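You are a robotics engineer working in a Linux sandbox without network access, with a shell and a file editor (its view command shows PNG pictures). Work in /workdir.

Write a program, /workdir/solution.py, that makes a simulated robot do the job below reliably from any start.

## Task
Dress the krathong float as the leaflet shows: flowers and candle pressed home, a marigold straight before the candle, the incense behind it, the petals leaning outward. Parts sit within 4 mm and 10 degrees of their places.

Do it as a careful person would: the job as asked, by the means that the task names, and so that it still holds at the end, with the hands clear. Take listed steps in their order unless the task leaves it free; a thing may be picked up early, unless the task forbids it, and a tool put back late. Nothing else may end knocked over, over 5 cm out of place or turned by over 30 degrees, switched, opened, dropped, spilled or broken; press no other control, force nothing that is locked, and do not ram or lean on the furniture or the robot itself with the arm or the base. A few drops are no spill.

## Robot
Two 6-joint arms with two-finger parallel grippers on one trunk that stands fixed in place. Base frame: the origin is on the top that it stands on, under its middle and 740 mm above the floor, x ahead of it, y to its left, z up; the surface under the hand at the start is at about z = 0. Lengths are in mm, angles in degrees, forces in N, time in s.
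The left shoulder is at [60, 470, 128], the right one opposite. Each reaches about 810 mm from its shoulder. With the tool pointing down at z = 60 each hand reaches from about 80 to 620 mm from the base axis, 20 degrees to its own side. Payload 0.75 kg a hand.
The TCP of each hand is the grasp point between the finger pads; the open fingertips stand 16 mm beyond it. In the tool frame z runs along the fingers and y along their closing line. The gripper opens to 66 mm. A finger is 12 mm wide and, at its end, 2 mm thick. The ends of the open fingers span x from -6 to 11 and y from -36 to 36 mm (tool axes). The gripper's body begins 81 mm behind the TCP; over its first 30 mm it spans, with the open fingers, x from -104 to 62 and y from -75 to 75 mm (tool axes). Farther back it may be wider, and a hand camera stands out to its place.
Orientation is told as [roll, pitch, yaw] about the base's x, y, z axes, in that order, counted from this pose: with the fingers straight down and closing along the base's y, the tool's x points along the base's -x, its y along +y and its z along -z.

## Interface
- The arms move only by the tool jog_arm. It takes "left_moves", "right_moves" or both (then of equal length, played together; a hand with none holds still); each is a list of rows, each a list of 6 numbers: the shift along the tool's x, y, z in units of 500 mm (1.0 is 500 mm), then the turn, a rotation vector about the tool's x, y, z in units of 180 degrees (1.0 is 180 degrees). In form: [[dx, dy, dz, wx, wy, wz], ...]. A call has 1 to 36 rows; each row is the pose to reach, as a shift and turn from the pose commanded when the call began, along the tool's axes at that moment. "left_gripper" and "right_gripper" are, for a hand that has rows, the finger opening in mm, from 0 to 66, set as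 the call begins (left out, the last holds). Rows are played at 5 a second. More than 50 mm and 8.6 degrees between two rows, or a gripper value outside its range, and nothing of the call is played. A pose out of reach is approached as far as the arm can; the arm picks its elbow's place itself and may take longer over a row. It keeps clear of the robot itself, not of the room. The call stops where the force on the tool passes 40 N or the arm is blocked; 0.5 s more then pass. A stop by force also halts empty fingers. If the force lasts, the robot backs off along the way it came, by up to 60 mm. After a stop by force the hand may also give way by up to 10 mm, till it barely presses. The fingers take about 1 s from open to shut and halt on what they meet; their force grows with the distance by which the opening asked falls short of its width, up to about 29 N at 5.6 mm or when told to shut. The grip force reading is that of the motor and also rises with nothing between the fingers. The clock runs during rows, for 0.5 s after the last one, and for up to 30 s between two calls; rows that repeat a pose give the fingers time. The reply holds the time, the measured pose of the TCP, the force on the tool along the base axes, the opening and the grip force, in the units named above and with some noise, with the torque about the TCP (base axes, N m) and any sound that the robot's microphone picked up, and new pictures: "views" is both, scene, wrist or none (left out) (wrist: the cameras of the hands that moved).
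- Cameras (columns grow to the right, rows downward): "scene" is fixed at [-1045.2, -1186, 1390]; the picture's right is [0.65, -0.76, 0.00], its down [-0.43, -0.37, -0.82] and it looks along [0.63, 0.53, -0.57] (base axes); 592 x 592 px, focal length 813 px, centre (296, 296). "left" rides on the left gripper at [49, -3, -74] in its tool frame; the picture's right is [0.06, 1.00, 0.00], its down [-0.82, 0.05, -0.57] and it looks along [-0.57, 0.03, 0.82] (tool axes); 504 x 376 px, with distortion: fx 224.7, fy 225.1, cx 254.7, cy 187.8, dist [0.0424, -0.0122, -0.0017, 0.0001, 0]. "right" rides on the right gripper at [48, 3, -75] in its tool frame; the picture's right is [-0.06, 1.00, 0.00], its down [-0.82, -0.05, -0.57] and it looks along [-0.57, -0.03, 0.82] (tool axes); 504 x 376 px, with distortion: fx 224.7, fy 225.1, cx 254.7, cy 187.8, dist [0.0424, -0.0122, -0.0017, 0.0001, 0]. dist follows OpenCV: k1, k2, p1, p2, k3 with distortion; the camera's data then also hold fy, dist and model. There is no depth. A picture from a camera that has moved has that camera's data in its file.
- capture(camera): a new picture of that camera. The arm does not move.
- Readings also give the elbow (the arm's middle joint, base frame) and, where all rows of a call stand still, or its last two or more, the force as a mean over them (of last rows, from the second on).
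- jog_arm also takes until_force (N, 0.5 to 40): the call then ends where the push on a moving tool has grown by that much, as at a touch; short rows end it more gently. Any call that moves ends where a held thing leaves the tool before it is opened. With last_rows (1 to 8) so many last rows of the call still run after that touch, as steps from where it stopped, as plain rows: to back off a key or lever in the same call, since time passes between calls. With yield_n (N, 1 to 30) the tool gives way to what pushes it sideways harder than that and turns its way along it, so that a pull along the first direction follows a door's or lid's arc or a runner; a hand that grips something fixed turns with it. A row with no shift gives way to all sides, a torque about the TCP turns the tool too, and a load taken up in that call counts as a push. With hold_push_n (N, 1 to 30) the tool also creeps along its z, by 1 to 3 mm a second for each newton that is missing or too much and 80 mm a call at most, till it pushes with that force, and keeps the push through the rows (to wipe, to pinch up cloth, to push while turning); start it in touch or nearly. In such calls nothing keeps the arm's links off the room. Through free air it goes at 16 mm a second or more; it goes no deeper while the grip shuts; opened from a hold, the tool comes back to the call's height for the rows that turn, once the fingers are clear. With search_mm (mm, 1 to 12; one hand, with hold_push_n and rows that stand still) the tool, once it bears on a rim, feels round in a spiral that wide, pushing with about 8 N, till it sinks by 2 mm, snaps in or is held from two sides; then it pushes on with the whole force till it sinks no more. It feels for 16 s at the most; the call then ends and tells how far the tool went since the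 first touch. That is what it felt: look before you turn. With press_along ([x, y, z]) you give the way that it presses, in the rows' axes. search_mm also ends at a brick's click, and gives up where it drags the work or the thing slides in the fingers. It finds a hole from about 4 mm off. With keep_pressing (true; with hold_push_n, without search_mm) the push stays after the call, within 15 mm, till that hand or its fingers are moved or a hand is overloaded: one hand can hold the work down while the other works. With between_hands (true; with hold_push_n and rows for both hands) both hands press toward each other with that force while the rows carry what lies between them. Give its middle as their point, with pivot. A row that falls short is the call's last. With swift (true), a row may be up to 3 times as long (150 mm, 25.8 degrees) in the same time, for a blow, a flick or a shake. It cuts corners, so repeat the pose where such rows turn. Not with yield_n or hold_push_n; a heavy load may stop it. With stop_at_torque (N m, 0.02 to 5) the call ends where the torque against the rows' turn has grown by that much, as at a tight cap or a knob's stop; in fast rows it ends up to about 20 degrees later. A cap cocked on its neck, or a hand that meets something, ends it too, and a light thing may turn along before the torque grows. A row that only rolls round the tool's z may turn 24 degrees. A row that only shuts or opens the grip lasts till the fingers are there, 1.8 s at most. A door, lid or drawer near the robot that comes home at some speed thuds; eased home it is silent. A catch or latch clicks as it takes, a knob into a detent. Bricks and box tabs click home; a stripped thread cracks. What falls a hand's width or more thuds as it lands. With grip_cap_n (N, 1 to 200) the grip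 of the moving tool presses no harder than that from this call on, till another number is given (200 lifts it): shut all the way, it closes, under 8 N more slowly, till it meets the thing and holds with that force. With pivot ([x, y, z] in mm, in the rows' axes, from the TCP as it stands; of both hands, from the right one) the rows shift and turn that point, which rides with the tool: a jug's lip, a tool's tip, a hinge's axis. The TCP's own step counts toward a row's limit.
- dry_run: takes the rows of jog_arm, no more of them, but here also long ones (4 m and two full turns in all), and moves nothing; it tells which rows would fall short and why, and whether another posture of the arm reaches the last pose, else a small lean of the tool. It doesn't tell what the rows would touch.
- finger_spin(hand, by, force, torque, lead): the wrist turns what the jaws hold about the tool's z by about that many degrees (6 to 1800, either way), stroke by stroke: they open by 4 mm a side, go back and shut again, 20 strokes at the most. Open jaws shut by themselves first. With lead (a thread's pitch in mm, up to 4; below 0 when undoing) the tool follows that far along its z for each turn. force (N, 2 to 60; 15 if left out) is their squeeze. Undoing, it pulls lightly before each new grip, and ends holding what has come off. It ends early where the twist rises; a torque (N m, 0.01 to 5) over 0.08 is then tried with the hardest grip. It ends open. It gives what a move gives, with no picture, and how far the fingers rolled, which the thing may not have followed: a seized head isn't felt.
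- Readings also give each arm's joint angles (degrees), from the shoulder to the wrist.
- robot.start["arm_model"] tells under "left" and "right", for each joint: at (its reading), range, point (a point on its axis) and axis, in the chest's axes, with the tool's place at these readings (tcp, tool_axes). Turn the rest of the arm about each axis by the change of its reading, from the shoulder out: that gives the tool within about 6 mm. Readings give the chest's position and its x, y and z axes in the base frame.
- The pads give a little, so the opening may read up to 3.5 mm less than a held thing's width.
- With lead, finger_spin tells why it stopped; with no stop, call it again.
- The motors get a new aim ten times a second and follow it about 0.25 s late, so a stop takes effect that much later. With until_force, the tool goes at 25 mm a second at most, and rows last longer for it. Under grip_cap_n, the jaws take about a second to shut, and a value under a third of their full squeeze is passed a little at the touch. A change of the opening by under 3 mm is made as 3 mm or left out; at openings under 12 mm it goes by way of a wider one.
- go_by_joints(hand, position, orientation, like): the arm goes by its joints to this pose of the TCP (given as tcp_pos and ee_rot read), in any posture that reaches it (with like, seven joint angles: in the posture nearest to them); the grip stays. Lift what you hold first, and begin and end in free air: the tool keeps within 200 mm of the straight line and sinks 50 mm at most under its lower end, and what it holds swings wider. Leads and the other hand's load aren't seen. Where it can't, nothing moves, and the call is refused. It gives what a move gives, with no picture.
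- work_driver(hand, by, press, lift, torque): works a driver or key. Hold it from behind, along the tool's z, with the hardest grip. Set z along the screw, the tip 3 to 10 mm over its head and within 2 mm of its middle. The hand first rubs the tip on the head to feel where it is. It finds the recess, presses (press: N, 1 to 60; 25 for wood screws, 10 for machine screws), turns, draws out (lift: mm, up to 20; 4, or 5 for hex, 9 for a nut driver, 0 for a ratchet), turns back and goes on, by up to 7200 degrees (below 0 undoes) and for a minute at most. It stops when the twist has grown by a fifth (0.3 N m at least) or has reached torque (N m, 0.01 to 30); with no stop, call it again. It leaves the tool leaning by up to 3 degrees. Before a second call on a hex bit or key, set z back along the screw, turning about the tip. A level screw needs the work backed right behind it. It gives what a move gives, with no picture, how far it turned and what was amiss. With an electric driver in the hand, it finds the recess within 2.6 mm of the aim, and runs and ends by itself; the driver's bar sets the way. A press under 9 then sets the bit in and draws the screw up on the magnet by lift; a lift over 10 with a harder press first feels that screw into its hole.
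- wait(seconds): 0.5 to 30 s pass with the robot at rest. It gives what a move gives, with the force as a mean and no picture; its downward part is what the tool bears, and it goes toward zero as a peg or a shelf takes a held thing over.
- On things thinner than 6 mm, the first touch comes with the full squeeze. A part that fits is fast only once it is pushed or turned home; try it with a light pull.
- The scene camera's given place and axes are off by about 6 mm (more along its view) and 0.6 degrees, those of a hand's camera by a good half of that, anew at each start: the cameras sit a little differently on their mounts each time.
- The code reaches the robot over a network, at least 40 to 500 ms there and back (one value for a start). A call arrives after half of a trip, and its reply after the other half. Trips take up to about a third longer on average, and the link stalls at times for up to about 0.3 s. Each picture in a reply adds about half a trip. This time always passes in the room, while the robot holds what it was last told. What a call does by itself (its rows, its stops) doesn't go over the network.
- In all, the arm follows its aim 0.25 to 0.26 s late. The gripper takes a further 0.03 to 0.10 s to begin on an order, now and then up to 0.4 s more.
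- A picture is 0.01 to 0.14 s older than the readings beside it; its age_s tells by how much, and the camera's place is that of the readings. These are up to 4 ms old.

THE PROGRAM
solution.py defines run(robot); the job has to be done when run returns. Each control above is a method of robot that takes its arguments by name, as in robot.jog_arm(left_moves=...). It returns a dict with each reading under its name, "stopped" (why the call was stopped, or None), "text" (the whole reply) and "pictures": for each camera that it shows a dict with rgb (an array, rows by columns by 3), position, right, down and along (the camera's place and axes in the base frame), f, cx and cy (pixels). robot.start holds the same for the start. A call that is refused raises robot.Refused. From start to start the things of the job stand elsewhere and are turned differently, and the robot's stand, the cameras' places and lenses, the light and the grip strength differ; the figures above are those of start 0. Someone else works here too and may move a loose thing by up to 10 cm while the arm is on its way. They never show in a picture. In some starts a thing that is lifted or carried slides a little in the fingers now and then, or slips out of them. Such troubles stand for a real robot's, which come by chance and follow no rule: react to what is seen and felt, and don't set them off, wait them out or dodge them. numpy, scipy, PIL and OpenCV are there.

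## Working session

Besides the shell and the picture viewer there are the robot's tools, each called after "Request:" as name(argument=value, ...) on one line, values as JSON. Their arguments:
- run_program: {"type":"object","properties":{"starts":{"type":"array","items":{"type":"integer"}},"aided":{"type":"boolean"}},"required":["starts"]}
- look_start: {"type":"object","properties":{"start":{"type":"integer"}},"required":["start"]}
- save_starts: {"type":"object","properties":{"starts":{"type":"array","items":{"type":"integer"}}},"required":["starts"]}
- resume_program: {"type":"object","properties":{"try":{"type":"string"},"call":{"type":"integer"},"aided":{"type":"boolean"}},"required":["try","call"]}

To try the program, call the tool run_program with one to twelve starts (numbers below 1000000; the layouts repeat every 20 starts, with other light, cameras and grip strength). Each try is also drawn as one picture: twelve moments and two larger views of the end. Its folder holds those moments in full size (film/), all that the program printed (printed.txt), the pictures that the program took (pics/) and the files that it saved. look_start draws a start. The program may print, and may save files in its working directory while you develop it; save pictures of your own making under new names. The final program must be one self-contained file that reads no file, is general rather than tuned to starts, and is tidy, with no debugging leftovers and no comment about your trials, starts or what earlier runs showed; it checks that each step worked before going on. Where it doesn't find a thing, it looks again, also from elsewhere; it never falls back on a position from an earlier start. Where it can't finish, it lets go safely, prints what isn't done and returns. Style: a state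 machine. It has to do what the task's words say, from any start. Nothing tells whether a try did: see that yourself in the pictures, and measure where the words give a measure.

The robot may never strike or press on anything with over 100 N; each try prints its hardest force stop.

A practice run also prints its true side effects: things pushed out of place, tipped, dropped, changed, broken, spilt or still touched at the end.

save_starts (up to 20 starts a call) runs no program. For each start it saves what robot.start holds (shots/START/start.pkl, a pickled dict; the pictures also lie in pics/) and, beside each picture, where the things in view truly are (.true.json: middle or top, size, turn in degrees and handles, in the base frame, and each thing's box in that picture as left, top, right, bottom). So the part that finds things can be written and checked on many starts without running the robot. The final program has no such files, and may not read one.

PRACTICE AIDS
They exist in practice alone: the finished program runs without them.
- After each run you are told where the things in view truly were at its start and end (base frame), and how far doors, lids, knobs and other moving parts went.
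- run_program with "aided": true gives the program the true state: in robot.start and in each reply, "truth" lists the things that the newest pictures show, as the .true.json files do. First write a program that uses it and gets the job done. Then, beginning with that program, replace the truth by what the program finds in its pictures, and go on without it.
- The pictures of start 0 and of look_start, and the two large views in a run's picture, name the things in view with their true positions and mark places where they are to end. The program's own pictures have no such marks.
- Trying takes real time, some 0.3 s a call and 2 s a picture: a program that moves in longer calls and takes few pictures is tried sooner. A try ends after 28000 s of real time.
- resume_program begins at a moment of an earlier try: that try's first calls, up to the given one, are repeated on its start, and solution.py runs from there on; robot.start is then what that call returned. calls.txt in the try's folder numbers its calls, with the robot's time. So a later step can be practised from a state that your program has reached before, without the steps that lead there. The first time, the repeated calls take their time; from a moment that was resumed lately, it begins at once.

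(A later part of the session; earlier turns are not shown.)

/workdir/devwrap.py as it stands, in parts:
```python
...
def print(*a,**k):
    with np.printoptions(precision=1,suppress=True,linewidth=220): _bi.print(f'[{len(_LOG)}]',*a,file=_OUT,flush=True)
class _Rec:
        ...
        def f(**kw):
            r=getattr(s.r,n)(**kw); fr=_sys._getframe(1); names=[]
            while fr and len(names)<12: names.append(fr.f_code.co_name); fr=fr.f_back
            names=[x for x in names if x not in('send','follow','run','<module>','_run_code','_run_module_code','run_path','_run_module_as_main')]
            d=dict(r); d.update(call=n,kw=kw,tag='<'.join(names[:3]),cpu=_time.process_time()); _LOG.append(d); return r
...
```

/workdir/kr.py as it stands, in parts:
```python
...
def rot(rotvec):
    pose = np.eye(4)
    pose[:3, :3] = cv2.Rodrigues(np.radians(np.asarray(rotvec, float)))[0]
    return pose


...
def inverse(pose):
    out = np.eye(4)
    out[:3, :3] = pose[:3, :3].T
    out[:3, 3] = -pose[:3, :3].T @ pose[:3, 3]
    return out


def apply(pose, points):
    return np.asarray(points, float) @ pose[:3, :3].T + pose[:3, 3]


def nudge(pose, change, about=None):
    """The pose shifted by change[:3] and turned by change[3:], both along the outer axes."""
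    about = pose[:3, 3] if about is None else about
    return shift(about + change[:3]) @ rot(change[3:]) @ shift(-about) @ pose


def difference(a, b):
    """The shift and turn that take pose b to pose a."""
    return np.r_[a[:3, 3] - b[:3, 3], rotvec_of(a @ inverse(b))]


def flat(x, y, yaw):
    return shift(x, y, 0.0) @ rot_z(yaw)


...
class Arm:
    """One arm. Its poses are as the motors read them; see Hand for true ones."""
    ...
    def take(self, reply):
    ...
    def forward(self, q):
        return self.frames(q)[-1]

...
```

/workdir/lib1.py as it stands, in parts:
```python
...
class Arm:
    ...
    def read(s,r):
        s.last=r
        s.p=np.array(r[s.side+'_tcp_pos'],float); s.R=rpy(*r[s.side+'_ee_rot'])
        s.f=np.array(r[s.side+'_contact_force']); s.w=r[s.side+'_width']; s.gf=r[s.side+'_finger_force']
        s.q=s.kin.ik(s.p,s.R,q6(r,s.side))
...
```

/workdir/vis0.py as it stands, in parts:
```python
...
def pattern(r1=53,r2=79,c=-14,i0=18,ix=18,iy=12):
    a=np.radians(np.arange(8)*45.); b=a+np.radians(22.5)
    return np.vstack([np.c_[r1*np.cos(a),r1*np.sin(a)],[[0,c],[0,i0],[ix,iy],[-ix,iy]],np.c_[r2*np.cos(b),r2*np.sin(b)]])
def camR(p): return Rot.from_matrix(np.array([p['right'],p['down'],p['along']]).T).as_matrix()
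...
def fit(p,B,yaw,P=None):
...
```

```bash
cd /workdir; cat src/a_geom.py src/b_arm.py; cat build.py devwrap.py
```

```text
"""Dress a krathong float with two arms, guided by the hand cameras."""
import cv2
import numpy as np
from scipy.optimize import least_squares
from scipy.spatial.transform import Rotation

# ---------------------------------------------------------------- geometry
# Lengths are in mm and angles in degrees. A pose is a 4 x 4 matrix.

UP = np.array([0.0, 0.0, 1.0])


def vec(*values):
    return np.array(values, float)


def length(v):
    return float(np.linalg.norm(v))


def unit(v):
    return np.asarray(v, float) / max(length(v), 1e-9)


def wrap(angle):
    return (angle + 180.0) % 360.0 - 180.0


def heading(v):
    return float(np.degrees(np.arctan2(v[1], v[0])))


def shift(x, y=None, z=None):
    pose = np.eye(4)
    pose[:3, 3] = x if y is None else (x, y, z)
    return pose


def _turn(i, j, angle):
    c, s = np.cos(np.radians(angle)), np.sin(np.radians(angle))
    pose = np.eye(4)
    pose[i, i], pose[i, j], pose[j, i], pose[j, j] = c, -s, s, c
    return pose


def rot_x(angle):
    return _turn(1, 2, angle)


def rot_y(angle):
    return _turn(2, 0, angle)


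def rot_z(angle):
    return _turn(0, 1, angle)


def rot(rotvec):
    pose = np.eye(4)
    pose[:3, :3] = cv2.Rodrigues(np.radians(np.asarray(rotvec, float)))[0]
    return pose


def rotvec_of(pose):
    return Rotation.from_matrix(pose[:3, :3]).as_rotvec(degrees=True)


def inverse(pose):
    out = np.eye(4)
    out[:3, :3] = pose[:3, :3].T
    out[:3, 3] = -pose[:3, :3].T @ pose[:3, 3]
    return out


def apply(pose, points):
    return np.asarray(points, float) @ pose[:3, :3].T + pose[:3, 3]


def nudge(pose, change, about=None):
    """The pose shifted by change[:3] and turned by change[3:], both along the outer axes."""
    about = pose[:3, 3] if about is None else about
    return shift(about + change[:3]) @ rot(change[3:]) @ shift(-about) @ pose


def difference(a, b):
    """The shift and turn that take pose b to pose a."""
    return np.r_[a[:3, 3] - b[:3, 3], rotvec_of(a @ inverse(b))]


def flat(x, y, yaw):
    return shift(x, y, 0.0) @ rot_z(yaw)


def hand_pose(position, yaw, lean=0.0):
    """Fingers down with the camera looking toward yaw, leaning forward by lean."""
    return shift(position) @ rot_z(yaw) @ rot_y(180.0 - lean)


# ---------------------------------------------------------------- the arms

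UPPER_ARM, FOREARM, HAND = vec(60.0, 0.0, 300.0), 300.0, 199.7
JOINT_LOW = vec(-170, -98, 24, -165, -100, -168)
JOINT_HIGH = vec(170, 66, 160, 165, 121, 168)
STIFFNESS = np.radians(vec(43, 265, 227, 10.4, 37, 10.4))      # N m per degree
PLAY = vec(0.22, 0.6, 0.45, 0.08, 0.12, 0.35)                  # half the friction band, degrees


class Trouble(Exception):
    """A step did not work out; the text says how."""


class Arm:
    """One arm. Its poses are as the motors read them; see Hand for true ones."""

    def __init__(self, robot, side):
        self.robot, self.side = robot, side
        self.signs = vec(-1, 1, 1, -1, 1, -1) if side == "left" else np.ones(6)
        self.shoulder = robot.start["chest position"] + vec(*robot.start["arm_model"][side]["point"][1])
        self.take(robot.start)
        self.command = self.read.copy()
        self.play = PLAY.copy()
        self.load = np.zeros(6)     # where each joint's aim lies in its friction band, -1 to 1

    def take(self, reply):
        def reading(name):
            return np.array(reply[f"{self.side}_{name}"], float)
        roll, pitch, yaw = reading("ee_rot")
        self.read = shift(reading("tcp_pos")) @ rot_z(yaw) @ rot_y(pitch) @ rot_x(roll) @ rot_y(180)
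        self.joints = reading("joint angles")[[0, 1, 3, 4, 5, 6]] * self.signs
        self.force = reading("contact_force")
        self.width = float(reading("width"))
        self.reply = reply

    def frames(self, q):
        waist = shift(self.shoulder) @ rot_z(q[0])
        upper = waist @ rot_y(q[1])
        elbow = upper @ shift(UPPER_ARM) @ rot_y(q[2])
        roll = elbow @ shift(0, 0, FOREARM) @ rot_z(q[3])
        wrist = roll @ rot_y(q[4])
        return waist, upper, elbow, roll, wrist, wrist @ shift(0, 0, HAND) @ rot_z(q[5])

    def forward(self, q):
        return self.frames(q)[-1]

    def solve(self, pose):
        """Joint angles for a pose, elbow up; the arm stretches toward one that is too far."""
        wrist = pose[:3, 3] - HAND * pose[:3, 2] - self.shoulder
        upper, offset = length(UPPER_ARM), np.arctan2(UPPER_ARM[0], UPPER_ARM[2])
        bend = np.arccos(np.clip((wrist @ wrist - upper ** 2 - FOREARM ** 2) / (2 * upper * FOREARM), -1, 1))
        lift = np.arctan2(length(wrist[:2]), wrist[2]) - np.arctan2(FOREARM * np.sin(bend),
                                                                    upper + FOREARM * np.cos(bend))
        q = [heading(wrist), np.degrees(lift - offset), np.degrees(bend + offset)]
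        m = (rot_y(-q[1] - q[2]) @ rot_z(-q[0]) @ pose)[:3, :3]
        return np.r_[q, np.degrees([np.arctan2(m[1, 2], m[0, 2]), np.arccos(np.clip(m[2, 2], -1, 1)),
                                    np.arctan2(m[2, 1], -m[2, 0])])]

    def margin(self, pose):
        """Degrees by which the pose stays inside the joints' useful ranges."""
        q = self.solve(pose)
        return float(min((q - JOINT_LOW).min(), (JOINT_HIGH - q).min(), q[4] - 15.0))

    def jacobian(self, point):
        """How far a point on the tool moves for one degree of each joint."""
        frames = self.frames(self.joints)
        axes = [f[:3, k] for f, k in zip(frames, (2, 1, 1, 2, 1, 2))]
        return np.radians([np.cross(a, point - f[:3, 3]) for a, f in zip(axes, frames)]).T

    def send(self, poses, grip=None, **options):
        """Play commanded poses as rows and keep track of the command and the joints' friction."""
        before, aim_before = self.joints, self.solve(self.command)
        steps = [inverse(self.command) @ pose for pose in poses]
        options[f"{self.side}_moves"] = [np.r_[s[:3, 3] / 500, rotvec_of(s) / 180].tolist() for s in steps]
        if grip is not None:
            options[f"{self.side}_gripper"] = float(np.clip(grip, 0, 66))
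        self.take(self.robot.jog_arm(**options))
        if self.reply["stopped"] or "out of reach" in self.reply["text"]:
            self.command, self.load = self.read.copy(), np.zeros(6)
            return False
        self.command = poses[-1]
        slip = self.solve(self.command) - aim_before - (self.joints - before)
        self.load = np.clip(self.load + slip / self.play, -1, 1)
        return True

    def follow(self, path, **options):
        """Pass through read poses, with each joint's aim led across its friction band."""
        aim, q, load = self.solve(self.command), self.solve(self.read), self.load
        rest = aim - q - load * self.play
        poses, last = [], self.command
        for pose in path:
            step = self.solve(pose) - q
            q, load = q + step, np.where(np.abs(step) > 0.05, np.sign(step), load)
            goal = self.forward(q + rest + load * self.play)
            change = difference(goal, last)
            count = int(max(length(change[:3]) / 48, length(change[3:]) / 8.4)) + 1
            poses += [nudge(last, change * k / count) for k in range(1, count + 1)]
            last = goal
        while poses:
            count = 1
            while count < min(len(poses), 36) and length(difference(poses[count], self.command)[3:]) < 165:
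                count += 1
            if not self.send(poses[:count], **options):
                return False
            poses = poses[count:]
        self.load = load
        return True

    def straight(self, start, goal, step):
        """Poses on a straight line; the hand turns the way that its joints allow."""
        q0, q1 = self.solve(start), self.solve(goal)
        turn = max(length(difference(goal, start)[3:]), abs(q1[5] - q0[5] - q1[0] + q0[0]))
        count = int(max(length(goal[:3, 3] - start[:3, 3]) / step, turn / 7.0)) + 1
        path = []
        for t in np.arange(1, count + 1) / count:
            pose = nudge(start, difference(goal, start) * t) if turn < 20 else self.forward(q0 + (q1 - q0) * t)
            pose[:3, 3] = start[:3, 3] * (1 - t) + goal[:3, 3] * t
            path.append(pose)
        return path

    def learn_play(self):
        """Swing every joint a little both ways and see how far it trails its aim."""
        centre, swing, lag = self.solve(self.command), vec(1.5, 2.0, 2.0, 1.5, 1.5, 2.0), []
        for way in (-1, 1, -1):
            aim = self.solve(self.command)
            self.send([self.forward(aim + (centre + way * swing - aim) * t) for t in (0.3, 0.6, 0.8, 0.9, 1, 1)])
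            lag.append(self.solve(self.command) - self.joints)
        self.play = np.clip((lag[1] - (lag[0] + lag[2]) / 2) / 2, 0.3 * PLAY, 3 * PLAY)
        self.load = -np.ones(6)


import sys,glob
# build.py final | dev [extra file]
src=''.join(open(f).read() for f in sorted(glob.glob('/workdir/src/*.py')))
if sys.argv[1]=='final': open('/workdir/solution.py','w').write(src.rstrip()+'\n')
else:
    open('/workdir/kr.py','w').write(src)
    extra=open(sys.argv[2]).read() if len(sys.argv)>2 else ''
    open('/workdir/solution.py','w').write(src+'\n'+extra+'\n'+open('/workdir/devwrap.py').read())
# ---- development recorder
import pickle as _pk, traceback as _tb, sys as _sys, builtins as _bi, time as _time
_OUT=open('notes.txt','w'); _LOG=[]
def print(*a,**k):
    with np.printoptions(precision=1,suppress=True,linewidth=220): _bi.print(f'[{len(_LOG)}]',*a,file=_OUT,flush=True)
class _Rec:
    def __init__(s,r):
        s.r=r; s.Refused=r.Refused; s.start=dict(r.start)
        if 'arm_model' not in s.start: s.start['arm_model']=_pk.load(open('/workdir/shots/10/start.pkl','rb'))['arm_model']
    def __getattr__(s,n):
        def f(**kw):
            r=getattr(s.r,n)(**kw); fr=_sys._getframe(1); names=[]
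            while fr and len(names)<12: names.append(fr.f_code.co_name); fr=fr.f_back
            names=[x for x in names if x not in('send','follow','run','<module>','_run_code','_run_module_code','run_path','_run_module_as_main')]
            d=dict(r); d.update(call=n,kw=kw,tag='<'.join(names[:3]),cpu=_time.process_time()); _LOG.append(d); return r
        return f
_run=run
def run(robot):
    rec=_Rec(robot)
    try: _run(rec)
    except Exception: print(_tb.format_exc()); _bi.print(_tb.format_exc()[-600:])
    finally:
        _pk.dump(_LOG,open('log.pkl','wb')); _pk.dump(rec.start,open('start.pkl','wb'))
        _OUT.flush(); _bi.print(''.join(open('notes.txt').readlines()[-2:])[-300:])
```

```bash
cd /workdir; cat vis0.py tmp/exp_survey.py tmp/lm.py; cat runs/011_start1/notes.txt
```

```text
import numpy as np,cv2
from scipy.spatial.transform import Rotation as Rot
from scipy.optimize import least_squares
def pattern(r1=53,r2=79,c=-14,i0=18,ix=18,iy=12):
    a=np.radians(np.arange(8)*45.); b=a+np.radians(22.5)
    return np.vstack([np.c_[r1*np.cos(a),r1*np.sin(a)],[[0,c],[0,i0],[ix,iy],[-ix,iy]],np.c_[r2*np.cos(b),r2*np.sin(b)]])
def camR(p): return Rot.from_matrix(np.array([p['right'],p['down'],p['along']]).T).as_matrix()
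def K(p): return np.array([[p['f'],0,p['cx']],[0,p.get('fy',p['f']),p['cy']],[0,0,1.]]),np.array(p.get('dist',[0]*5),float)
def norm(p,uv):
    k,d=K(p); return cv2.undistortPointsIter(np.asarray(uv,float).reshape(-1,1,2),k,d,None,None,(3,30,1e-9)).reshape(-1,2)
def blobs(p):
    g=p['rgb'].astype(np.float32)[:,:,:2].mean(2)
    bg=cv2.morphologyEx(g,cv2.MORPH_CLOSE,cv2.getStructuringElement(cv2.MORPH_ELLIPSE,(21,21)))
    m=((g<0.5*bg)&(bg>100)).astype(np.uint8)
    n,lab,st,cen=cv2.connectedComponentsWithStats(m)
    out=[]
    for i in range(1,n):
        x,y,w,h,a=st[i]
        if a<4 or a>1500 or x<3 or y<3 or x+w>g.shape[1]-3 or y+h>g.shape[0]-3: continue
        sl=np.s_[y-3:y+h+3,x-3:x+w+3]; k=(lab[sl]==i).astype(np.uint8)
        d2=cv2.dilate(k,np.ones((5,5),np.uint8))>0; ring=(cv2.dilate(k,np.ones((7,7),np.uint8))>0)&~d2
        b=np.median(g[sl][ring])
        if np.percentile(g[sl][ring],5)<0.55*b or b<100: continue
        wt=np.clip((0.8*b-g[sl])/(0.6*b),0,1)*d2
        yy,xx=np.mgrid[sl]
        out.append([(wt*xx).sum()/wt.sum(),(wt*yy).sum()/wt.sum(),wt.sum(),g[sl][k>0].min()/b])
    return np.array(out).reshape(-1,4)
def fit(p,B,yaw,P=None):
    P=pattern() if P is None else P
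    b=blobs(p); n=norm(p,b[:,:2]); Rc=camR(p); C=np.array(p['position'],float)
    d=np.c_[n,np.ones(len(n))]@Rc.T; X=(C+d*((36-C[2])/d[:,2])[:,None])[:,:2]
    a=np.radians(yaw); Rb=np.array([[np.cos(a),-np.sin(a)],[np.sin(a),np.cos(a)]])
    W=np.c_[P@Rb.T+B,np.full(len(P),36.)]
    best=None
    for i in range(len(X)):
        for j in range(len(W)):
            s=W[j,:2]-X[i]
            if np.linalg.norm(s)>30: continue
            D=np.linalg.norm(X[:,None]+s-W[None,:,:2],axis=2); sc=np.exp(-(D.min(1)/6)**2).sum()
            if best is None or sc>best[0]: best=(sc,D)
    D=best[1]; I=np.where(D.min(1)<8)[0]; J=D.argmin(1)[I]
    x=np.zeros(6)
    def pr(x,W):
        c=(W-C-x[:3])@(Rot.from_rotvec(x[3:],degrees=True).as_matrix()@Rc); return c[:,:2]/c[:,2:]
    for it in range(4):
        r=least_squares(lambda x:np.r_[((pr(x,W[J])-n[I])*p['f']).ravel(),x*0.005],x,loss='soft_l1',f_scale=.5); x=r.x
        D=np.linalg.norm(n[:,None]-pr(x,W)[None],axis=2)*p['f']; I=np.where(D.min(1)<[8,4,2,2][it])[0]; J=D.argmin(1)[I]
    return dict(x=x,I=I,J=J,n=n,b=b,rms=np.sqrt((D.min(1)[I]**2).mean()),C=C+x[:3],R=Rot.from_rotvec(x[3:],degrees=True).as_matrix()@Rc)
def run(robot):
    L,R=Arm(robot,'left'),Arm(robot,'right')
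    def go(a,T,**kw):
        ok=a.follow(a.straight(a.read,T,40),**kw); print(a.side[0],ok,difference(a.read,T),a.joints)
    def base(a): t=a.reply['truth'][0]; return vec(*t['centre'][:2],0)
    go(L,hand_pose(vec(250,380,260),-20)); go(R,hand_pose(vec(250,-300,260),20))
    rng=np.random.default_rng(1)
    for a,park in((R,hand_pose(vec(250,-330,260),20)),(L,hand_pose(vec(250,380,260),-20))):
        go(a,hand_pose(a.shoulder*[1,1,0]+unit((base(a)-a.shoulder)*[1,1,0])*450+[0,0,220],0)); a.learn_play(); print('play',a.play.round(2).tolist())
        poses=[]
        while len(poses)<20:
            B=base(a); h=heading(B-a.shoulder)
            p=B+[rng.uniform(-120,60),rng.uniform(-230,230),rng.uniform(175,230) ]
            if length((p-B)[:2])<70 and abs(p[1]-B[1])<50: p[2]=rng.uniform(100,170)
            T=hand_pose(p,h+rng.uniform(-150,150),rng.uniform(-10,35))@rot_x(rng.uniform(-12,12))
            c=apply(inverse(T@shift(49,0,-74)@rot_y(-35)),B+[0,0,36])
            w=T[:3,3]-200*T[:3,2]; hs=apply(T,vec(-118,0,-100))
            if a.margin(T)>3 and 0.1<c[0]/c[2]<0.6 and abs(c[1]/c[2])<0.7 and c[2]>0 and 130<w[0]<440 and 100<hs[0]<470: poses.append(T)
        poses.sort(key=lambda T:a.solve(T)[5])
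        for T in poses:
            if T[2,3]<175 or a.read[2,3]<175:
                go(a,shift(0,0,max(0,175-a.read[2,3]))@a.read) if a.margin(shift(0,0,max(0,175-a.read[2,3]))@a.read)>0 else 0
            go(a,T,views='wrist')
        go(a,park,views='wrist')
import sys,cv2,numpy as np,pickle,glob
# lm.py run cols scale [crop x0,y0,x1,y1] idx...
run=sorted(glob.glob(f'/workdir/runs/{sys.argv[1]}*'))[-1]
L=pickle.load(open(run+'/log.pkl','rb')); cols,sc=int(sys.argv[2]),float(sys.argv[3]); a=sys.argv[4:]
crop=None
if a and ',' in a[0]: crop=[int(v) for v in a[0].split(',')]; a=a[1:]
idx=[int(v) for v in a if v.isdigit()] or [i+1 for i,r in enumerate(L) if r.get('pictures') and (not a or any(t in r.get('tag','') for t in a))]
ims=[]
for i in idx:
    for c,p in L[i-1]['pictures'].items():
        im=p['rgb'][:,:,::-1]
        if c!='scene': im=im[::-1,::-1]
        if crop: im=im[crop[1]:crop[3],crop[0]:crop[2]]
        im=cv2.resize(im.copy(),None,fx=sc,fy=sc,interpolation=cv2.INTER_CUBIC if sc>1 else cv2.INTER_AREA)
        cv2.putText(im,f"{i} {c[0]} {L[i-1].get('tag','')}",(3,14),0,.5,(0,255,255),1); ims.append(im)
h=max(i.shape[0] for i in ims); w=max(i.shape[1] for i in ims)
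M=np.zeros((h*((len(ims)+cols-1)//cols),w*cols,3),np.uint8)
for k,i in enumerate(ims): M[k//cols*h:k//cols*h+i.shape[0],k%cols*w:k%cols*w+i.shape[1]]=i
cv2.imwrite('/workdir/tmp/a.jpg',M); print(M.shape,idx)
[1] l True [-1.6  0.2  0.2 -0.6 -0.2 -0. ] [-25.1 -28.3 110.7  -0.4  97.2  -5. ]
[2] r True [ 0.9 -3.5  0.1  0.7 -0.1 -0.1] [ 40.7 -20.  104.4   0.5  95.2  20.9]
[3] r True [-7.9  3.  -3.7 -0.9 -0.4  0.4] [72.3 19.  66.4 -0.6 95.4 71.9]
[6] play [0.32, 0.75, 0.14, 0.17, 0.36, 0.45]
[8] r True [ 0.6 -0.6 -3.8 -0.4  0.7 -0.1] [  63.4   35.2   43.5    4.8   98.6 -135.7]
[9] r True [ 1.9  3.2  7.8  1.1 -0.6 -0.1] [  60.7   14.9   77.7    2.3   79.7 -135.4]
[10] r True [ 0.7 -3.1 -5.4 -0.9  0.6  0.2] [  53.6   19.7   69.8    7.8   96.5 -135.4]
[11] r True [ 0.2  1.3  3.2  0.9 -0.8 -0.1] [  47.    16.2   78.1   33.    85.7 -107.6]
[12] r True [-6.1  1.9 -4.1 -0.6  0.9  0.2] [ 55.8  19.3  75.4  23.1  80.5 -98. ]
[13] r True [ 1.4 -1.9  1.2 -0.4  0.1 -0.4] [ 56.5  17.6  66.1   6.2  93.4 -90.9]
[14] r True [ 0.1 -0.1  0.8 -0.1 -0.2 -0. ] [ 56.5  17.6  65.9   5.9  93.6 -90.8]
[15] r True [-0.6 -3.  -3.9 -0.3 -0.2 -0.1] [ 61.2  40.6  54.3  14.1  88.5 -87.1]
[16] r True [-1.1  2.2  0.   0.4  0.2  0.5] [ 61.3  42.3  36.5  14.9 103.9 -83.3]
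[17] r True [ 0.2  3.3  4.2  0.7 -0.5  0.2] [ 68.1  41.3  39.6   6.3  97.3 -70.2]
[18] r True [-1.4 -3.6 -2.6 -0.8  0.3 -0.3] [ 68.1  41.7  37.    6.3 100.4 -69.7]
[19] r True [ 4.5  3.6  8.5  1.5 -0.9  0.3] [ 65.8  -3.1 104.1  25.2  61.6 -49.1]
[20] r True [-0.6 -0.7  0.3  0.2  0.1 -0.2] [ 65.8  -3.3 104.3  25.3  61.4 -49. ]
[21] r True [ 0.8 -7.3 -8.3 -1.9  0.7 -0.6] [ 64.4  24.4  80.6  22.8  66.  -47.3]
[22] r True [ 0.9  1.5 -0.3  0.3 -0.  -0.2] [ 64.4  22.4  72.3  21.5  75.1 -43.1]
[23] r True [-2.1  3.6  9.9  1.5 -0.6  0.5] [ 69.9 -17.2 110.1   5.6  61.2 -15.1]
[24] r True [ 0.6 -2.5 -7.6 -1.9  0.1  0. ] [ 75.7   8.3  86.    4.2  75.8 -13.4]
[25] r True [ 2.4  1.4  1.3  0.7  0.3 -0.4] [72.9 11.1 88.9 -8.4 53.2  0.7]
[26] r True [-0.6  1.1  3.8  0.6 -0.5  0.1] [64.7 -1.  98.3 -1.2 63.5 11.7]
[27] r True [-1.5 -0.2 -7.9 -1.   1.   0.1] [59.   8.1 88.2 -0.6 66.6 21.3]
[28] r True [ 0.2 -0.4  1.8 -0.  -0.1  0.3] [61.6 23.4 60.8  6.6 91.8 34. ]
[29] r True [-0.2  0.5  0.6 -0.   0.1 -0. ] [61.6 23.6 60.4  6.7 92.1 34. ]
[30] r True [-3.1  2.5 -3.   0.2 -0.2  0.6] [ 81.   41.4  49.2 -12.4  83.8  34.7]
[31] r True [ 0.2 -3.   0.4 -0.6 -0.1  0.5] [ 81.   43.1  34.8 -12.6  96.8  31.3]
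[32] r True [ 6.9  2.3  5.2  1.1 -0.1 -1. ] [72.1 28.9 63.9 -8.3 74.7 60.4]
[33] r True [-0.6 -3.2 -3.  -0.6  0.2 -0.1] [72.1 28.6 61.  -8.2 78.5 59.9]
[34] r True [-2.   3.2  5.9  1.2 -0.4 -0. ] [71.3 -0.9 98.4 -1.9 75.5 65.3]
[35] r True [-0.5 -1.  -0.3 -0.   0.1 -0. ] [71.2 -1.1 98.6 -1.8 75.6 65.3]
[36] r True [ -0.4  -0.4 -10.1  -1.6   0.2   0.7] [77.4 39.5 43.8 -0.3 88.1 82.5]
[37] r True [-3.5 -1.8  1.7  2.1 -1.3 -0.6] [ 35.8 -25.1 108.1   1.   94.8  16.3]
[38] l True [-0.4 -0.1 -5.3  0.7 -0.2 -0.1] [-66.2  18.7  67.2   0.5  94.7 -66. ]
[41] play [0.35, 0.63, 0.47, 0.22, 0.04, 0.3]
[42] l True [-0.4 -0.2  0.2 -0.   0.   0.1] [-67.9  18.6  64.1  -0.4  94.  -68.6]
[43] l True [-0.2  3.4  1.8 -0.2  0.2 -0.1] [ -66.7    9.4  102.5   -1.8   64.8 -133.9]
[44] l True [ 3.5 -1.1 -0.2 -0.3 -0.1  0.1] [ -66.3    6.1   92.7   -1.6   77.7 -134. ]
[45] l True [-2.3 -0.3  0.3  0.1 -0.3  0.3] [ -71.5    4.2   89.1   -6.7   88.2 -102.7]
[46] l True [ 1.8  0.1 -1.6  0.6  0.3 -0. ] [-66.    6.3  91.1  -0.2  83.9 -90.7]
[47] l True [ 0.3 -0.1 -0.4 -0.  -0.1  0. ] [-66.    6.4  91.1  -0.1  83.8 -90.6]
[48] l True [-2.5  1.7 -1.6  0.5  0.2  0.1] [-75.8  15.2  92.7  11.4  65.7 -78.2]
[49] l True [ 0.6 -0.5 -2.  -0.8 -0.2 -0.3] [-75.8  12.3  85.5  10.7  74.7 -76. ]
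[50] l True [-2.4  1.5  3.5 -0.8 -0.6 -0.1] [-68.6 -23.2 112.8   0.7  90.  -68.7]
[51] l True [ 2.2  1.7  3.  -0.   0.2  0.2] [-49.3 -29.3 126.8  -8.5  75.6 -44.6]
[52] l True [-2.9 -3.7 -3.9  1.1  0.5  0.1] [-72.  -13.1 117.9  24.4  60.3 -45.6]
[53] l True [ 2.1  1.2  1.5 -0.5 -0.3  0.4] [-73.8 -16.9 123.5  17.9  43.5 -21.2]
[54] l True [-0.7 -0.4 -0.1  0.  -0.  -0.1] [-73.9 -16.9 123.5  17.9  43.5 -21.2]
[55] l True [ 2.  -1.  -2.1 -0.2  0.2 -0.4] [-70.8   7.9  96.5   2.4  60.    6. ]
[56] l True [ 0.5 -0.1 -1.9  0.1  0.1 -0. ] [-70.8   7.   93.2   2.3  64.2   6.2]
[57] l True [-1.4  0.2 -0.1 -0.4 -0.5  0.1] [-60.7 -29.  130.7  -8.1  50.9  19.9]
[58] l True [ 0.3 -1.3  2.8 -0.4  0.3 -0.3] [-55.9 -20.9 123.9 -23.5  57.7  60.2]
[59] l True [-4.3 -0.4  1.5 -0.6 -0.4 -0. ] [-27.5 -38.  132.6 -26.5  64.1  73.8]
[60] l True [-1.   0.6 -0.9  0.1  0.2 -0.2] [-27.3 -38.1 132.8 -26.6  64.3  74.1]
[61] l True [ 5.6  0.6 -7.3  1.1  0.1 -0.4] [-56.4  10.6 103.1 -23.5  55.6  75. ]
[62] l True [ 2.  -3.2  2.6 -0.4 -0.2  0.2] [-56.4   7.1  93.9 -21.   67.   69.7]
[63] l True [-3.2  1.4  1.2 -0.1  0.1  0.3] [-67.6   3.3  91.9   8.5  89.1  77.2]
[64] l True [ 2.7  1.1  0.7 -0.1 -0.4  0.2] [-54.1   0.   91.1 -11.2  94.8  91. ]
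[65] l True [-1.5 -0.7 -0.2  0.2  0.7  0. ] [-55.4   5.7  87.8   0.2  91.9 105.5]
[66] l True [ 2.3  1.  -0.8 -0.2 -0.6 -0.2] [-42.6   3.3  97.1 -19.2  96.2 107.9]
[67] l True [-1.7  0.3 -0.5 -0.1  0.3  0.1] [-42.6   3.1  97.4 -19.5  96.2 107.9]
[68] l True [-2.9 -3.9 -3.3  0.4 -0.  -0.3] [-69.6  37.3  47.7   9.4 102.8 126.4]
[69] l True [ 0.6  0.1 -0.2 -0.1 -0.2 -0.2] [-69.6  37.8  44.3   9.7 105.5 127.1]
[70] l True [ 2.1  2.2 -0.5  0.4  0.1  0.8] [-54.4  22.4  73.2 -14.7  84.1 129.1]
[71] l True [-0.2  0.4  1.1 -0.1 -0.1  0. ] [-54.4  21.9  70.9 -14.7  86.5 128.4]
[72] l True [-3.  -2.   0.6 -0.5 -0.  -0.1] [-63.7  36.4  61.   -8.3 103.6 133.9]
[74] l True [-4.4  1.6  0.8 -0.7 -0.5 -0.3] [-25.1 -29.2 111.2  -0.4  97.2  -4.7]
```

```bash
cd /workdir; cat > tmp/an_survey.py <<'EOF'
import sys,pickle,numpy as np
sys.path.insert(0,'/workdir')
from kr import *
import vis0
np.set_printoptions(precision=2,suppress=True,linewidth=200)
P=vis0.pattern(53,79.3,-13,19,18,12)
out={}
for s in (1,3,6,9):
    L=pickle.load(open(f'runs/011_start{s}/log.pkl','rb')); st=pickle.load(open(f'runs/011_start{s}/start.pkl','rb'))
    class R: start=st
    arms={k:Arm(R,k) for k in('left','right')}
    if s==1: print(L[10]['truth'][0]); print({k:v for k,v in L[9]['pictures']['right'].items() if k!='rgb'})
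    for i,r in enumerate(L):
        for side,p in (r.get('pictures') or {}).items():
            t=r['truth'][0]
            if 'slice' not in t['name'] and 'banana' not in t['name']: continue
            a=arms[side]; a.take(r)
            try: f=vis0.fit(p,np.array(t['centre'][:2],float),t['turn'] if 'turn' in t else t['yaw'],P)
            except Exception as e: continue
            if len(f['I'])<10 or f['rms']>0.8: continue
            out.setdefault((s,side),[]).append(dict(i=i,q=a.joints.copy(),read=a.read.copy(),C=np.array(p['position'],float),Rc=vis0.camR(p),n=f['n'][f['I']],J=f['J'],x=f['x'],t=t,f=p['f'],shoulder=a.shoulder))
for k,v in out.items():
    print(k,len(v),v[0]['t'])
    for d in v[::2]: print('  ',d['i'],d['q'].round(0),d['x'],len(d['J']))
pickle.dump(out,open('tmp/survey.pkl','wb'))
EOF
python3 tmp/an_survey.py
```

```text
{'name': 'banana trunk slice', 'centre': [243.0, 61.0, 18.0], 'size': [178.0, 178.0, 36.0], 'yaw': 148.0, 'tilt': 0, 'foot_top_z': [0.0, 36.0]}
{'position': array([357.3, -97.8, 261.5]), 'right': array([ 0.1 , -0.99, -0.01]), 'down': array([-0.7 , -0.08,  0.71]), 'along': array([-0.7 , -0.06, -0.71]), 'f': 224.7, 'cx': 254.7, 'cy': 187.8, 'fy': 225.1, 'dist': array([ 0.04, -0.01, -0.  ,  0.  ,  0.  ]), 'model': 'radial', 'age_s': 0.044}
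(1, 'right') 21 {'name': 'banana trunk slice', 'centre': [243.0, 61.0, 18.0], 'size': [178.0, 178.0, 36.0], 'yaw': 148.0, 'tilt': 0, 'foot_top_z': [0.0, 36.0]}
   6 [ 65.  31.  49.   3.  97. -93.] [-1.   -3.75  0.89 -1.36  0.91 -3.46] 18
   8 [  61.   15.   78.    2.   80. -135.] [ 1.53 -5.99 -0.68 -0.72  1.39 -3.56] 17
   10 [  47.   16.   78.   33.   86. -108.] [-1.32 -4.59  1.48 -1.83  2.25 -2.59] 15
   12 [ 56.  18.  66.   6.  93. -91.] [-0.9  -4.22  0.78 -0.99  1.4  -3.38] 15
   16 [ 68.  41.  40.   6.  97. -70.] [-0.76 -3.69  0.41 -1.35  1.03 -3.38] 17
   20 [ 64.  24.  81.  23.  66. -47.] [-0.9  -2.35  2.37 -1.86  2.14 -3.09] 14
   23 [ 76.   8.  86.   4.  76. -13.] [-2.27 -2.    1.43 -1.17  1.26 -3.61] 13
   25 [65. -1. 98. -1. 64. 12.] [ 0.34 -0.09  1.03 -0.27  1.87 -3.42] 13
   27 [62. 23. 61.  7. 92. 34.] [ 2.33  0.81  1.33 -1.03  1.15 -3.32] 16
   31 [72. 29. 64. -8. 75. 60.] [ 1.24  0.49 -0.72 -0.33  0.68 -3.48] 13
   35 [77. 40. 44. -0. 88. 82.] [ 4.55 -0.15  0.21 -1.    1.17 -3.47] 18
(1, 'left') 19 {'name': 'banana trunk slice', 'centre': [243.0, 61.0, 18.0], 'size': [178.0, 178.0, 36.0], 'yaw': 148.0, 'tilt': 0, 'foot_top_z': [0.0, 36.0]}
   42 [ -67.    9.  102.   -2.   65. -134.] [-3.66 -3.55  6.73  1.01  0.48 -3.12] 13
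   45 [-66.   6.  91.  -0.  84. -91.] [-4.63  1.46  8.12  1.08  0.85 -2.87] 16
   49 [-69. -23. 113.   1.  90. -69.] [-3.96  4.78 10.59  1.3   0.63 -2.91] 10
   51 [-72. -13. 118.  24.  60. -46.] [-3.71  9.26  5.89  2.65 -0.14 -2.05] 18
   54 [-71.   8.  96.   2.  60.   6.] [ 3.46 11.19  4.66  1.3  -0.57 -2.74] 14
   57 [-56. -21. 124. -24.  58.  60.] [ 7.63  8.69  3.84  0.8  -0.89 -3.02] 18
   62 [-68.   3.  92.   8.  89.  77.] [ 8.08 -0.39  8.76  1.38  0.55 -2.69] 13
   64 [-55.   6.  88.   0.  92. 106.] [ 9.01 -1.65  7.36  0.99  0.62 -2.8 ] 14
   67 [-70.  37.  48.   9. 103. 126.] [ 6.27 -5.33  6.27  1.35  0.6  -2.59] 18
   71 [-64.  36.  61.  -8. 104. 134.] [ 9.03 -6.3   2.75  0.25  1.28 -2.84] 15
(3, 'right') 21 {'name': 'banana trunk slice', 'centre': [201.0, 23.0, 18.0], 'size': [178.0, 178.0, 36.0], 'yaw': 131.0, 'tilt': 0, 'foot_top_z': [0.0, 36.0]}
   6 [ 68.  20.  66.   3.  90. -94.] [-0.3   2.75 -0.04  0.41  0.43  3.12] 19
   8 [  63.    4.   92.    2.   76. -136.] [-2.21  6.52  1.3   0.47  0.28  3.58] 16
   10 [  57.    9.   90.   24.   77. -101.] [0.35 2.9  0.24 1.69 0.19 3.37] 17
   13 [ 64.  30.  73.  14.  81. -90.] [0.83 1.32 1.93 1.33 0.18 3.17] 17
   17 [ 67.  15.  93.  24.  61. -50.] [ 3.38  3.67 -0.23  1.55 -0.4   3.78] 15
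   20 [70. 16. 76. -7. 86.  2.] [ 2.26 -3.02  0.01  0.2   1.13  3.8 ] 16
   22 [ 68. -11. 109.  -1.  62.  12.] [ 2.35 -0.23 -1.18  0.29 -0.59  3.47] 17
   24 [61. -3. 99. -1. 64. 21.] [ 0.69 -1.54  0.18 -0.12  0.15  3.32] 16
   26 [64. 12. 77.  7. 86. 32.] [ 0.42 -2.98 -0.68  0.94  0.36  3.72] 19
   30 [ 76. -10. 108.  -2.  75.  68.] [-0.25 -0.5   0.42  0.38  0.25  3.73] 11
   34 [ 79.  38.  56. -11.  83. 124.] [-2.38 -3.77  0.65 -0.02  0.91  3.29] 15
(3, 'left') 18 {'name': 'banana trunk slice', 'centre': [201.0, 23.0, 18.0], 'size': [178.0, 178.0, 36.0], 'yaw': 131.0, 'tilt': 0, 'foot_top_z': [0.0, 36.0]}
   41 [ -74.   14.   96.   -2.   66. -135.] [-1.95 -0.56  1.89  0.16 -0.86 -4.17] 13
   44 [-74.  10.  86.  -1.  85. -92.] [-1.6  -0.17  1.56 -0.07  0.11 -3.3 ] 17
   46 [-74. -16. 116.  19.  59. -50.] [-1.1  -0.46  0.96  1.31 -1.01 -3.04] 14
   50 [-67.  31.  70.   6.  90. -25.] [-1.13 -0.96  2.67  0.4   0.6  -3.4 ] 12
   54 [-78.  12.  91.   2.  62.   6.] [ 0.61  3.72  0.42  0.12 -0.92 -3.56] 14
   60 [-76.  10.  92.  -0.  65.  39.] [ 0.34 -0.65  1.05  0.79 -0.4  -3.2 ] 15
   64 [-67. -17. 121. -22.  55.  56.] [ 3.12 -1.84  1.09  0.18 -1.58 -3.23] 17
   69 [-63.   3.  87. -12.  95.  88.] [ 1.65 -3.2   0.07 -0.09 -0.39 -3.3 ] 17
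   72 [-61.  26.  67. -15.  86. 129.] [-1.56 -0.73  2.26  0.38 -1.56 -3.42] 17
(6, 'right') 20 {'name': 'banana trunk slice', 'centre': [344.0, 40.0, 18.0], 'size': [178.0, 178.0, 36.0], 'yaw': 107.0, 'tilt': 0, 'foot_top_z': [0.0, 36.0]}
   6 [  50.   23.   65.    2.   86. -115.] [-2.92 -2.36 -3.73  3.69  2.65 -3.1 ] 17
   8 [  43.   30.   52.    8.  103. -135.] [-4.09 -2.9  -1.77  3.62  1.82 -2.74] 19
   11 [ 52.  56.  25.  14. 102. -83.] [-0.84  0.26  5.01  4.22  1.75 -2.74] 17
   14 [ 68.  21.  69.   1.  84. -58.] [-2.71  0.91 -3.73  2.68  4.   -3.05] 14
   17 [ 62.  10.  83.   5.  76. -16.] [-2.3   0.01 -1.46  3.44  3.82 -3.3 ] 13
   19 [51.  6. 90.  0. 65.  8.] [-0.88 -0.12 -0.97  4.2   2.99 -3.35] 18
   22 [ 70.  44.  44. -12.  87.  33.] [ 1.67 -2.74 -0.96  3.43  3.94 -2.7 ] 17
   25 [62. 34. 55. -8. 79. 59.] [ 0.2  -2.55 -0.19  3.67  3.08 -2.8 ] 15
   28 [ 67.  -3. 104. -26.  61.  63.] [-2.44 -1.09 -2.13  3.82  3.61 -3.07] 18
   31 [66. 42. 37. -0. 90. 83.] [ 1.49 -3.05  2.28  3.41  3.5  -2.36] 18
(6, 'left') 11 {'name': 'banana trunk slice', 'centre': [344.0, 40.0, 18.0], 'size': [178.0, 178.0, 36.0], 'yaw': 107.0, 'tilt': 0, 'foot_top_z': [0.0, 36.0]}
   41 [-56.  29.  64.  -1.  87. -94.] [ 9.88  7.02 -0.41  0.96  3.11  3.2 ] 15
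   45 [-69.  29.  71.  24.  71. -53.] [ 9.1   6.27 -2.38  0.08  2.44  4.  ] 14
   48 [-68.  12.  77.   1.  72. -37.] [ 7.82  4.19 -0.58  1.08  3.59  3.07] 11
   56 [-53.   9. 101. -25.  50.  39.] [4.9  2.77 0.33 0.47 4.99 2.41] 15
   63 [-49.  22.  86. -22.  60.  71.] [ 2.51  4.73 -1.77  0.36  4.65  2.8 ] 13
   68 [-40.  26.  66. -17. 106. 125.] [ 2.93  6.1  -0.64  1.48  3.56  2.21] 13
(9, 'right') 21 {'name': 'banana trunk slice', 'centre': [207.0, 30.0, 18.0], 'size': [178.0, 178.0, 36.0], 'yaw': 23.0, 'tilt': 0, 'foot_top_z': [0.0, 36.0]}
   6 [ 67.  22.  64.   3.  91. -93.] [ 1.42  7.11 -0.46 -1.45 -1.6   5.54] 19
   8 [  63.    6.   90.    2.   77. -136.] [-1.26  4.67 -2.12 -1.41 -1.76  5.85] 16
   10 [  57.   10.   88.   23.   77. -101.] [ 1.34  5.39 -2.14  0.05 -2.38  5.67] 17
   13 [ 63.  31.  70.  14.  82. -90.] [ 2.11  5.53 -1.84 -0.12 -1.35  5.95] 17
   17 [ 67.  17.  91.  24.  62. -50.] [ 5.78  3.29 -3.52  0.16 -2.68  6.04] 16
   20 [70. 18. 72. -6. 86.  1.] [ 7.31  0.31 -1.17 -1.81 -1.37  5.74] 14
   22 [ 67.  -9. 108.  -1.  62.  11.] [ 8.49 -1.81 -2.86 -1.75 -2.84  5.84] 10
   24 [61. -1. 98. -0. 64. 21.] [ 6.18 -1.57 -3.55 -2.14 -2.64  5.6 ] 16
   26 [64. 14. 75.  7. 87. 33.] [ 5.79 -1.73 -3.54 -1.07 -1.81  5.77] 17
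   30 [ 75.  -8. 106.  -2.  75.  67.] [ 5.31 -4.51 -3.51 -1.5  -2.13  5.9 ] 11
   34 [ 79.  40.  53. -11.  85. 124.] [-0.52 -3.68 -4.54 -2.15 -1.82  5.63] 16
(9, 'left') 17 {'name': 'banana trunk slice', 'centre': [207.0, 30.0, 18.0], 'size': [178.0, 178.0, 36.0], 'yaw': 23.0, 'tilt': 0, 'foot_top_z': [0.0, 36.0]}
   41 [ -73.   13.   97.   -2.   66. -135.] [-0.81 -0.49 -6.16  1.2  -3.26 -3.46] 11
   44 [-72.   9.  87.  -0.  84. -91.] [ 3.85 -1.78 -5.7   1.16 -3.23 -2.52] 16
   47 [-81.  19.  88.  11.  67. -77.] [ 3.48 -4.2  -4.14  0.74 -3.68 -3.07] 16
   51 [-68.  24.  73.   3.  86. -29.] [ 1.84 -5.54 -5.32  1.32 -3.68 -2.64] 13
   57 [-67.   7.  99.   2.  58.  14.] [ 0.99 -9.32 -2.32  1.25 -3.73 -3.09] 15
   63 [-75.   9.  93.  -0.  65.  39.] [-0.68 -8.42 -2.16  0.46 -3.34 -2.87] 13
   68 [-64.  13. 100. -22.  56.  73.] [-3.91 -8.55 -3.49  0.89 -3.22 -3.67] 12
   71 [-62.   7.  86.   0.  92. 104.] [-4.07 -4.29 -0.49  1.58 -2.96 -2.23] 12
   75 [-69.  41.  53.  -8. 107. 134.] [-5.83 -1.33 -2.53  1.05 -2.54 -2.19] 12/workdir/vis0.py:26: RuntimeWarning: invalid value encountered in scalar divide
  out.append([(wt*xx).sum()/wt.sum(),(wt*yy).sum()/wt.sum(),wt.sum(),g[sl][k>0].min()/b])
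```

```bash
cd /workdir; cat > tmp/an_survey2.py <<'EOF'
import sys,pickle,numpy as np
sys.path.insert(0,'/workdir')
from kr import *
import vis0
np.set_printoptions(precision=2,suppress=True,linewidth=220)
P=np.c_[vis0.pattern(53,79.3,-13,19,18,12),np.full(20,36.)]
out=pickle.load(open('tmp/survey.pkl','rb'))
st=pickle.load(open(f'runs/011_start1/start.pkl','rb'))
class R: start=st
def run(model,npar,prior):
  for (s,side),D in out.items():
    a=Arm(R,side); a.shoulder=D[0]['shoulder']
    for d in D:
        Tc=np.eye(4); Tc[:3,:3]=d['Rc']; Tc[:3,3]=d['C']; d['M']=inverse(d['read'])@Tc
    def cams(x):
        return [model(a,d,x[6:])@nudge(d['M'],x[:6]) for d in D]
    def res(x):
        o=[]
        for d,T in zip(D,cams(x)):
            t=d['t']; W=apply(flat(*t['centre'][:2],t['yaw']),P[d['J']]); c=apply(inverse(T),W)
            o.append(((c[:,:2]/c[:,2:]-d['n'])*d['f']+[0.47,0.17]).ravel())
        return np.r_[np.concatenate(o),x[:6]/[3,3,3,.4,.4,.4]*0.5,x[6:]/prior*.5]
    r=least_squares(res,np.zeros(6+npar),loss='soft_l1'); 
    n=len(r.fun)-6-npar
    # residual at tcp per picture
    E=[]
    for d,T in zip(D,cams(r.x)):
        Tp=np.eye(4); Tp[:3,:3]=(rot(d['x'][3:])[:3,:3]@d['Rc']); Tp[:3,3]=d['C']+d['x'][:3]
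        Mi=inverse(nudge(d['M'],r.x[:6])); E.append(difference(Tp@Mi,T@Mi))
    print(s,side[0],'rms px %.2f'%np.sqrt(np.mean(r.fun[:n]**2)),'mount',r.x[:6],'par',r.x[6:],'sd',np.std(E,0))
if __name__=='__main__':
    print('tcp-world'); run(lambda a,d,x:nudge(d['read'],x),6,10.)
    print('joint offs'); run(lambda a,d,x:a.forward(d['q']+x)@inverse(a.forward(d['q']))@d['read'],6,5.)
    print('joint offs+tcp-world'); run(lambda a,d,x:nudge(a.forward(d['q']+x[6:])@inverse(a.forward(d['q']))@d['read'],x[:6]),12,np.r_[[10.]*6,[2.]*6])
EOF
python3 tmp/an_survey2.py
```

```text
tcp-world
1 r rms px 0.94 mount [-1.1   2.64  3.18 -0.01 -0.08  3.07] par [ 1.97 -4.91  3.26 -0.74  1.36 -0.41] sd [0.7  0.6  1.06 0.2  0.22 0.2 ]
1 l rms px 1.13 mount [ 7.21  4.79 -5.33 -0.05 -0.1   3.36] par [1.62 3.1  1.81 0.91 0.43 0.26] sd [0.92 0.42 1.16 0.14 0.29 0.29]
3 r rms px 1.48 mount [ 0.67 -5.08  1.24 -0.34 -0.1  -4.35] par [-1.76 -0.97  2.94  0.89  0.85 -0.52] sd [1.05 1.79 0.93 0.26 0.34 0.29]
3 l rms px 1.30 mount [ 0.87 -1.23 -3.83 -0.24  0.02  2.95] par [-0.83  0.59 -2.41  0.05 -0.61 -0.45] sd [1.14 1.79 0.74 0.45 0.4  0.3 ]
6 r rms px 2.10 mount [ -5.11 -11.28  -3.22  -1.66   1.01  -3.44] par [-3.39  3.26 -3.06  3.88  4.23 -6.73] sd [2.32 2.82 3.45 1.03 0.79 0.6 ]
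6 l rms px 1.62 mount [-4.56 -0.7   8.06 -0.31  0.51  0.5 ] par [ 2.65 10.95  5.61  0.24  3.93  4.37] sd [2.18 2.33 2.47 0.75 1.08 0.59]
9 r rms px 0.83 mount [-1.07 -1.91  2.95  0.12 -0.32 -3.49] par [ 2.8  -0.76 -0.37 -1.39 -1.68  2.41] sd [0.83 0.87 1.05 0.26 0.21 0.2 ]
9 l rms px 1.70 mount [-3.43 -2.3   6.9  -0.02 -0.43 -0.59] par [ 0.21 -4.    2.41  1.84 -4.7  -3.02] sd [1.24 0.94 2.3  0.45 0.44 0.41]
joint offs
1 r rms px 0.51 mount [-0.84  0.67 -1.41  0.01 -0.15 -0.01] par [-0.46  0.19 -0.03  0.49  1.03  3.39] sd [0.81 0.63 0.58 0.14 0.23 0.11]
1 l rms px 0.45 mount [ 6.32  1.37 -9.19 -0.14  0.19 -0.08] par [ 0.21  0.66 -0.63  0.2   1.32  3.09] sd [0.44 0.3  0.57 0.17 0.14 0.07]
3 r rms px 1.35 mount [ 0.83  0.68 -3.5   0.12 -0.14 -0.15] par [-0.08  1.34 -2.05  0.79  1.76 -3.59] sd [1.88 1.83 1.65 0.34 0.4  0.36]
3 l rms px 1.26 mount [ 0.49 -3.66 -4.49 -0.24  0.07 -0.15] par [-0.21  0.53 -0.3   0.42  0.26  3.4 ] sd [1.08 1.69 0.84 0.45 0.44 0.26]
6 r rms px 1.39 mount [-0.57 -6.38  2.28 -1.04 -0.21 -0.07] par [-0.99 -0.26  0.26  4.14 -0.8   1.93] sd [1.4  2.33 1.58 0.66 0.57 0.15]
6 l rms px 0.79 mount [-3.46  0.37  0.39  0.17  0.27 -0.36] par [ 1.43  0.61 -0.61 -1.79  2.52 -1.94] sd [1.16 1.18 0.49 0.24 0.34 0.12]
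9 r rms px 0.59 mount [-1.79 -0.78  2.68 -0.2  -0.11 -0.15] par [ 0.26 -0.05  0.2  -1.6   0.08 -5.26] sd [0.41 0.53 0.56 0.15 0.1  0.09]
9 l rms px 0.48 mount [-4.77 -0.79  3.6  -0.12 -0.05 -0.06] par [-1.27  0.74 -1.    3.51  0.33  1.12] sd [0.64 0.72 0.62 0.21 0.2  0.08]
joint offs+tcp-world
1 r rms px 0.39 mount [-0.84  0.93 -1.32  0.02 -0.19  0.07] par [ 3.99 -0.92  0.67 -0.11 -0.63  0.64 -0.2   0.17  0.15  0.95  0.99  3.93] sd [0.72 0.51 0.51 0.15 0.21 0.12]
1 l rms px 0.40 mount [ 6.57  1.54 -8.97 -0.08  0.12  0.08] par [ 1.58 -0.18 -0.87  0.01 -0.19  0.07  0.06  0.4  -0.43  0.09  1.32  2.91] sd [0.42 0.28 0.58 0.15 0.17 0.07]
3 r rms px 1.16 mount [-1.74  1.38 -7.49  0.4   0.46 -0.31] par [-6.33  0.89 -2.34  1.47  0.11  0.53 -0.65  1.75 -2.32  0.32  2.22 -3.09] sd [1.51 2.36 1.95 0.51 0.48 0.41]
3 l rms px 1.11 mount [-0.43 -2.76 -7.3  -0.08  0.29 -0.01] par [-1.81  3.76 -0.24 -0.16  1.03  1.09 -0.35  1.68 -1.65  1.04  0.7   4.08] sd [1.13 1.61 2.02 0.41 0.48 0.23]
6 r rms px 1.07 mount [-1.53 -6.89  5.   -1.23  0.06  0.03] par [-5.25 -2.22 -3.08 -0.18  0.64 -1.7  -1.1  -1.14  0.6   3.74 -1.62  0.34] sd [1.26 2.39 1.61 0.72 0.47 0.17]
6 l rms px 0.40 mount [-1.51  0.52  1.42  0.12 -0.34 -0.16] par [10.24  3.13  0.96  0.1   0.2  -0.02  0.4   0.22  0.04 -2.    2.32 -2.7 ] sd [0.41 0.38 0.3  0.21 0.16 0.07]
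9 r rms px 0.35 mount [-1.69  0.02  0.55 -0.04 -0.13 -0.18] par [ 3.96  2.14 -0.67  0.18 -0.11  0.09  0.56  0.09  0.14 -1.56  0.66 -4.95] sd [0.41 0.57 0.34 0.1  0.09 0.08]
9 l rms px 0.39 mount [-4.28 -0.75  4.33 -0.13 -0.17  0.15] par [-2.11 -1.89  1.36  0.13  0.04  0.19 -1.02  0.58 -0.63  3.61  0.09  1.17] sd [0.48 0.57 0.53 0.18 0.18 0.08]
```

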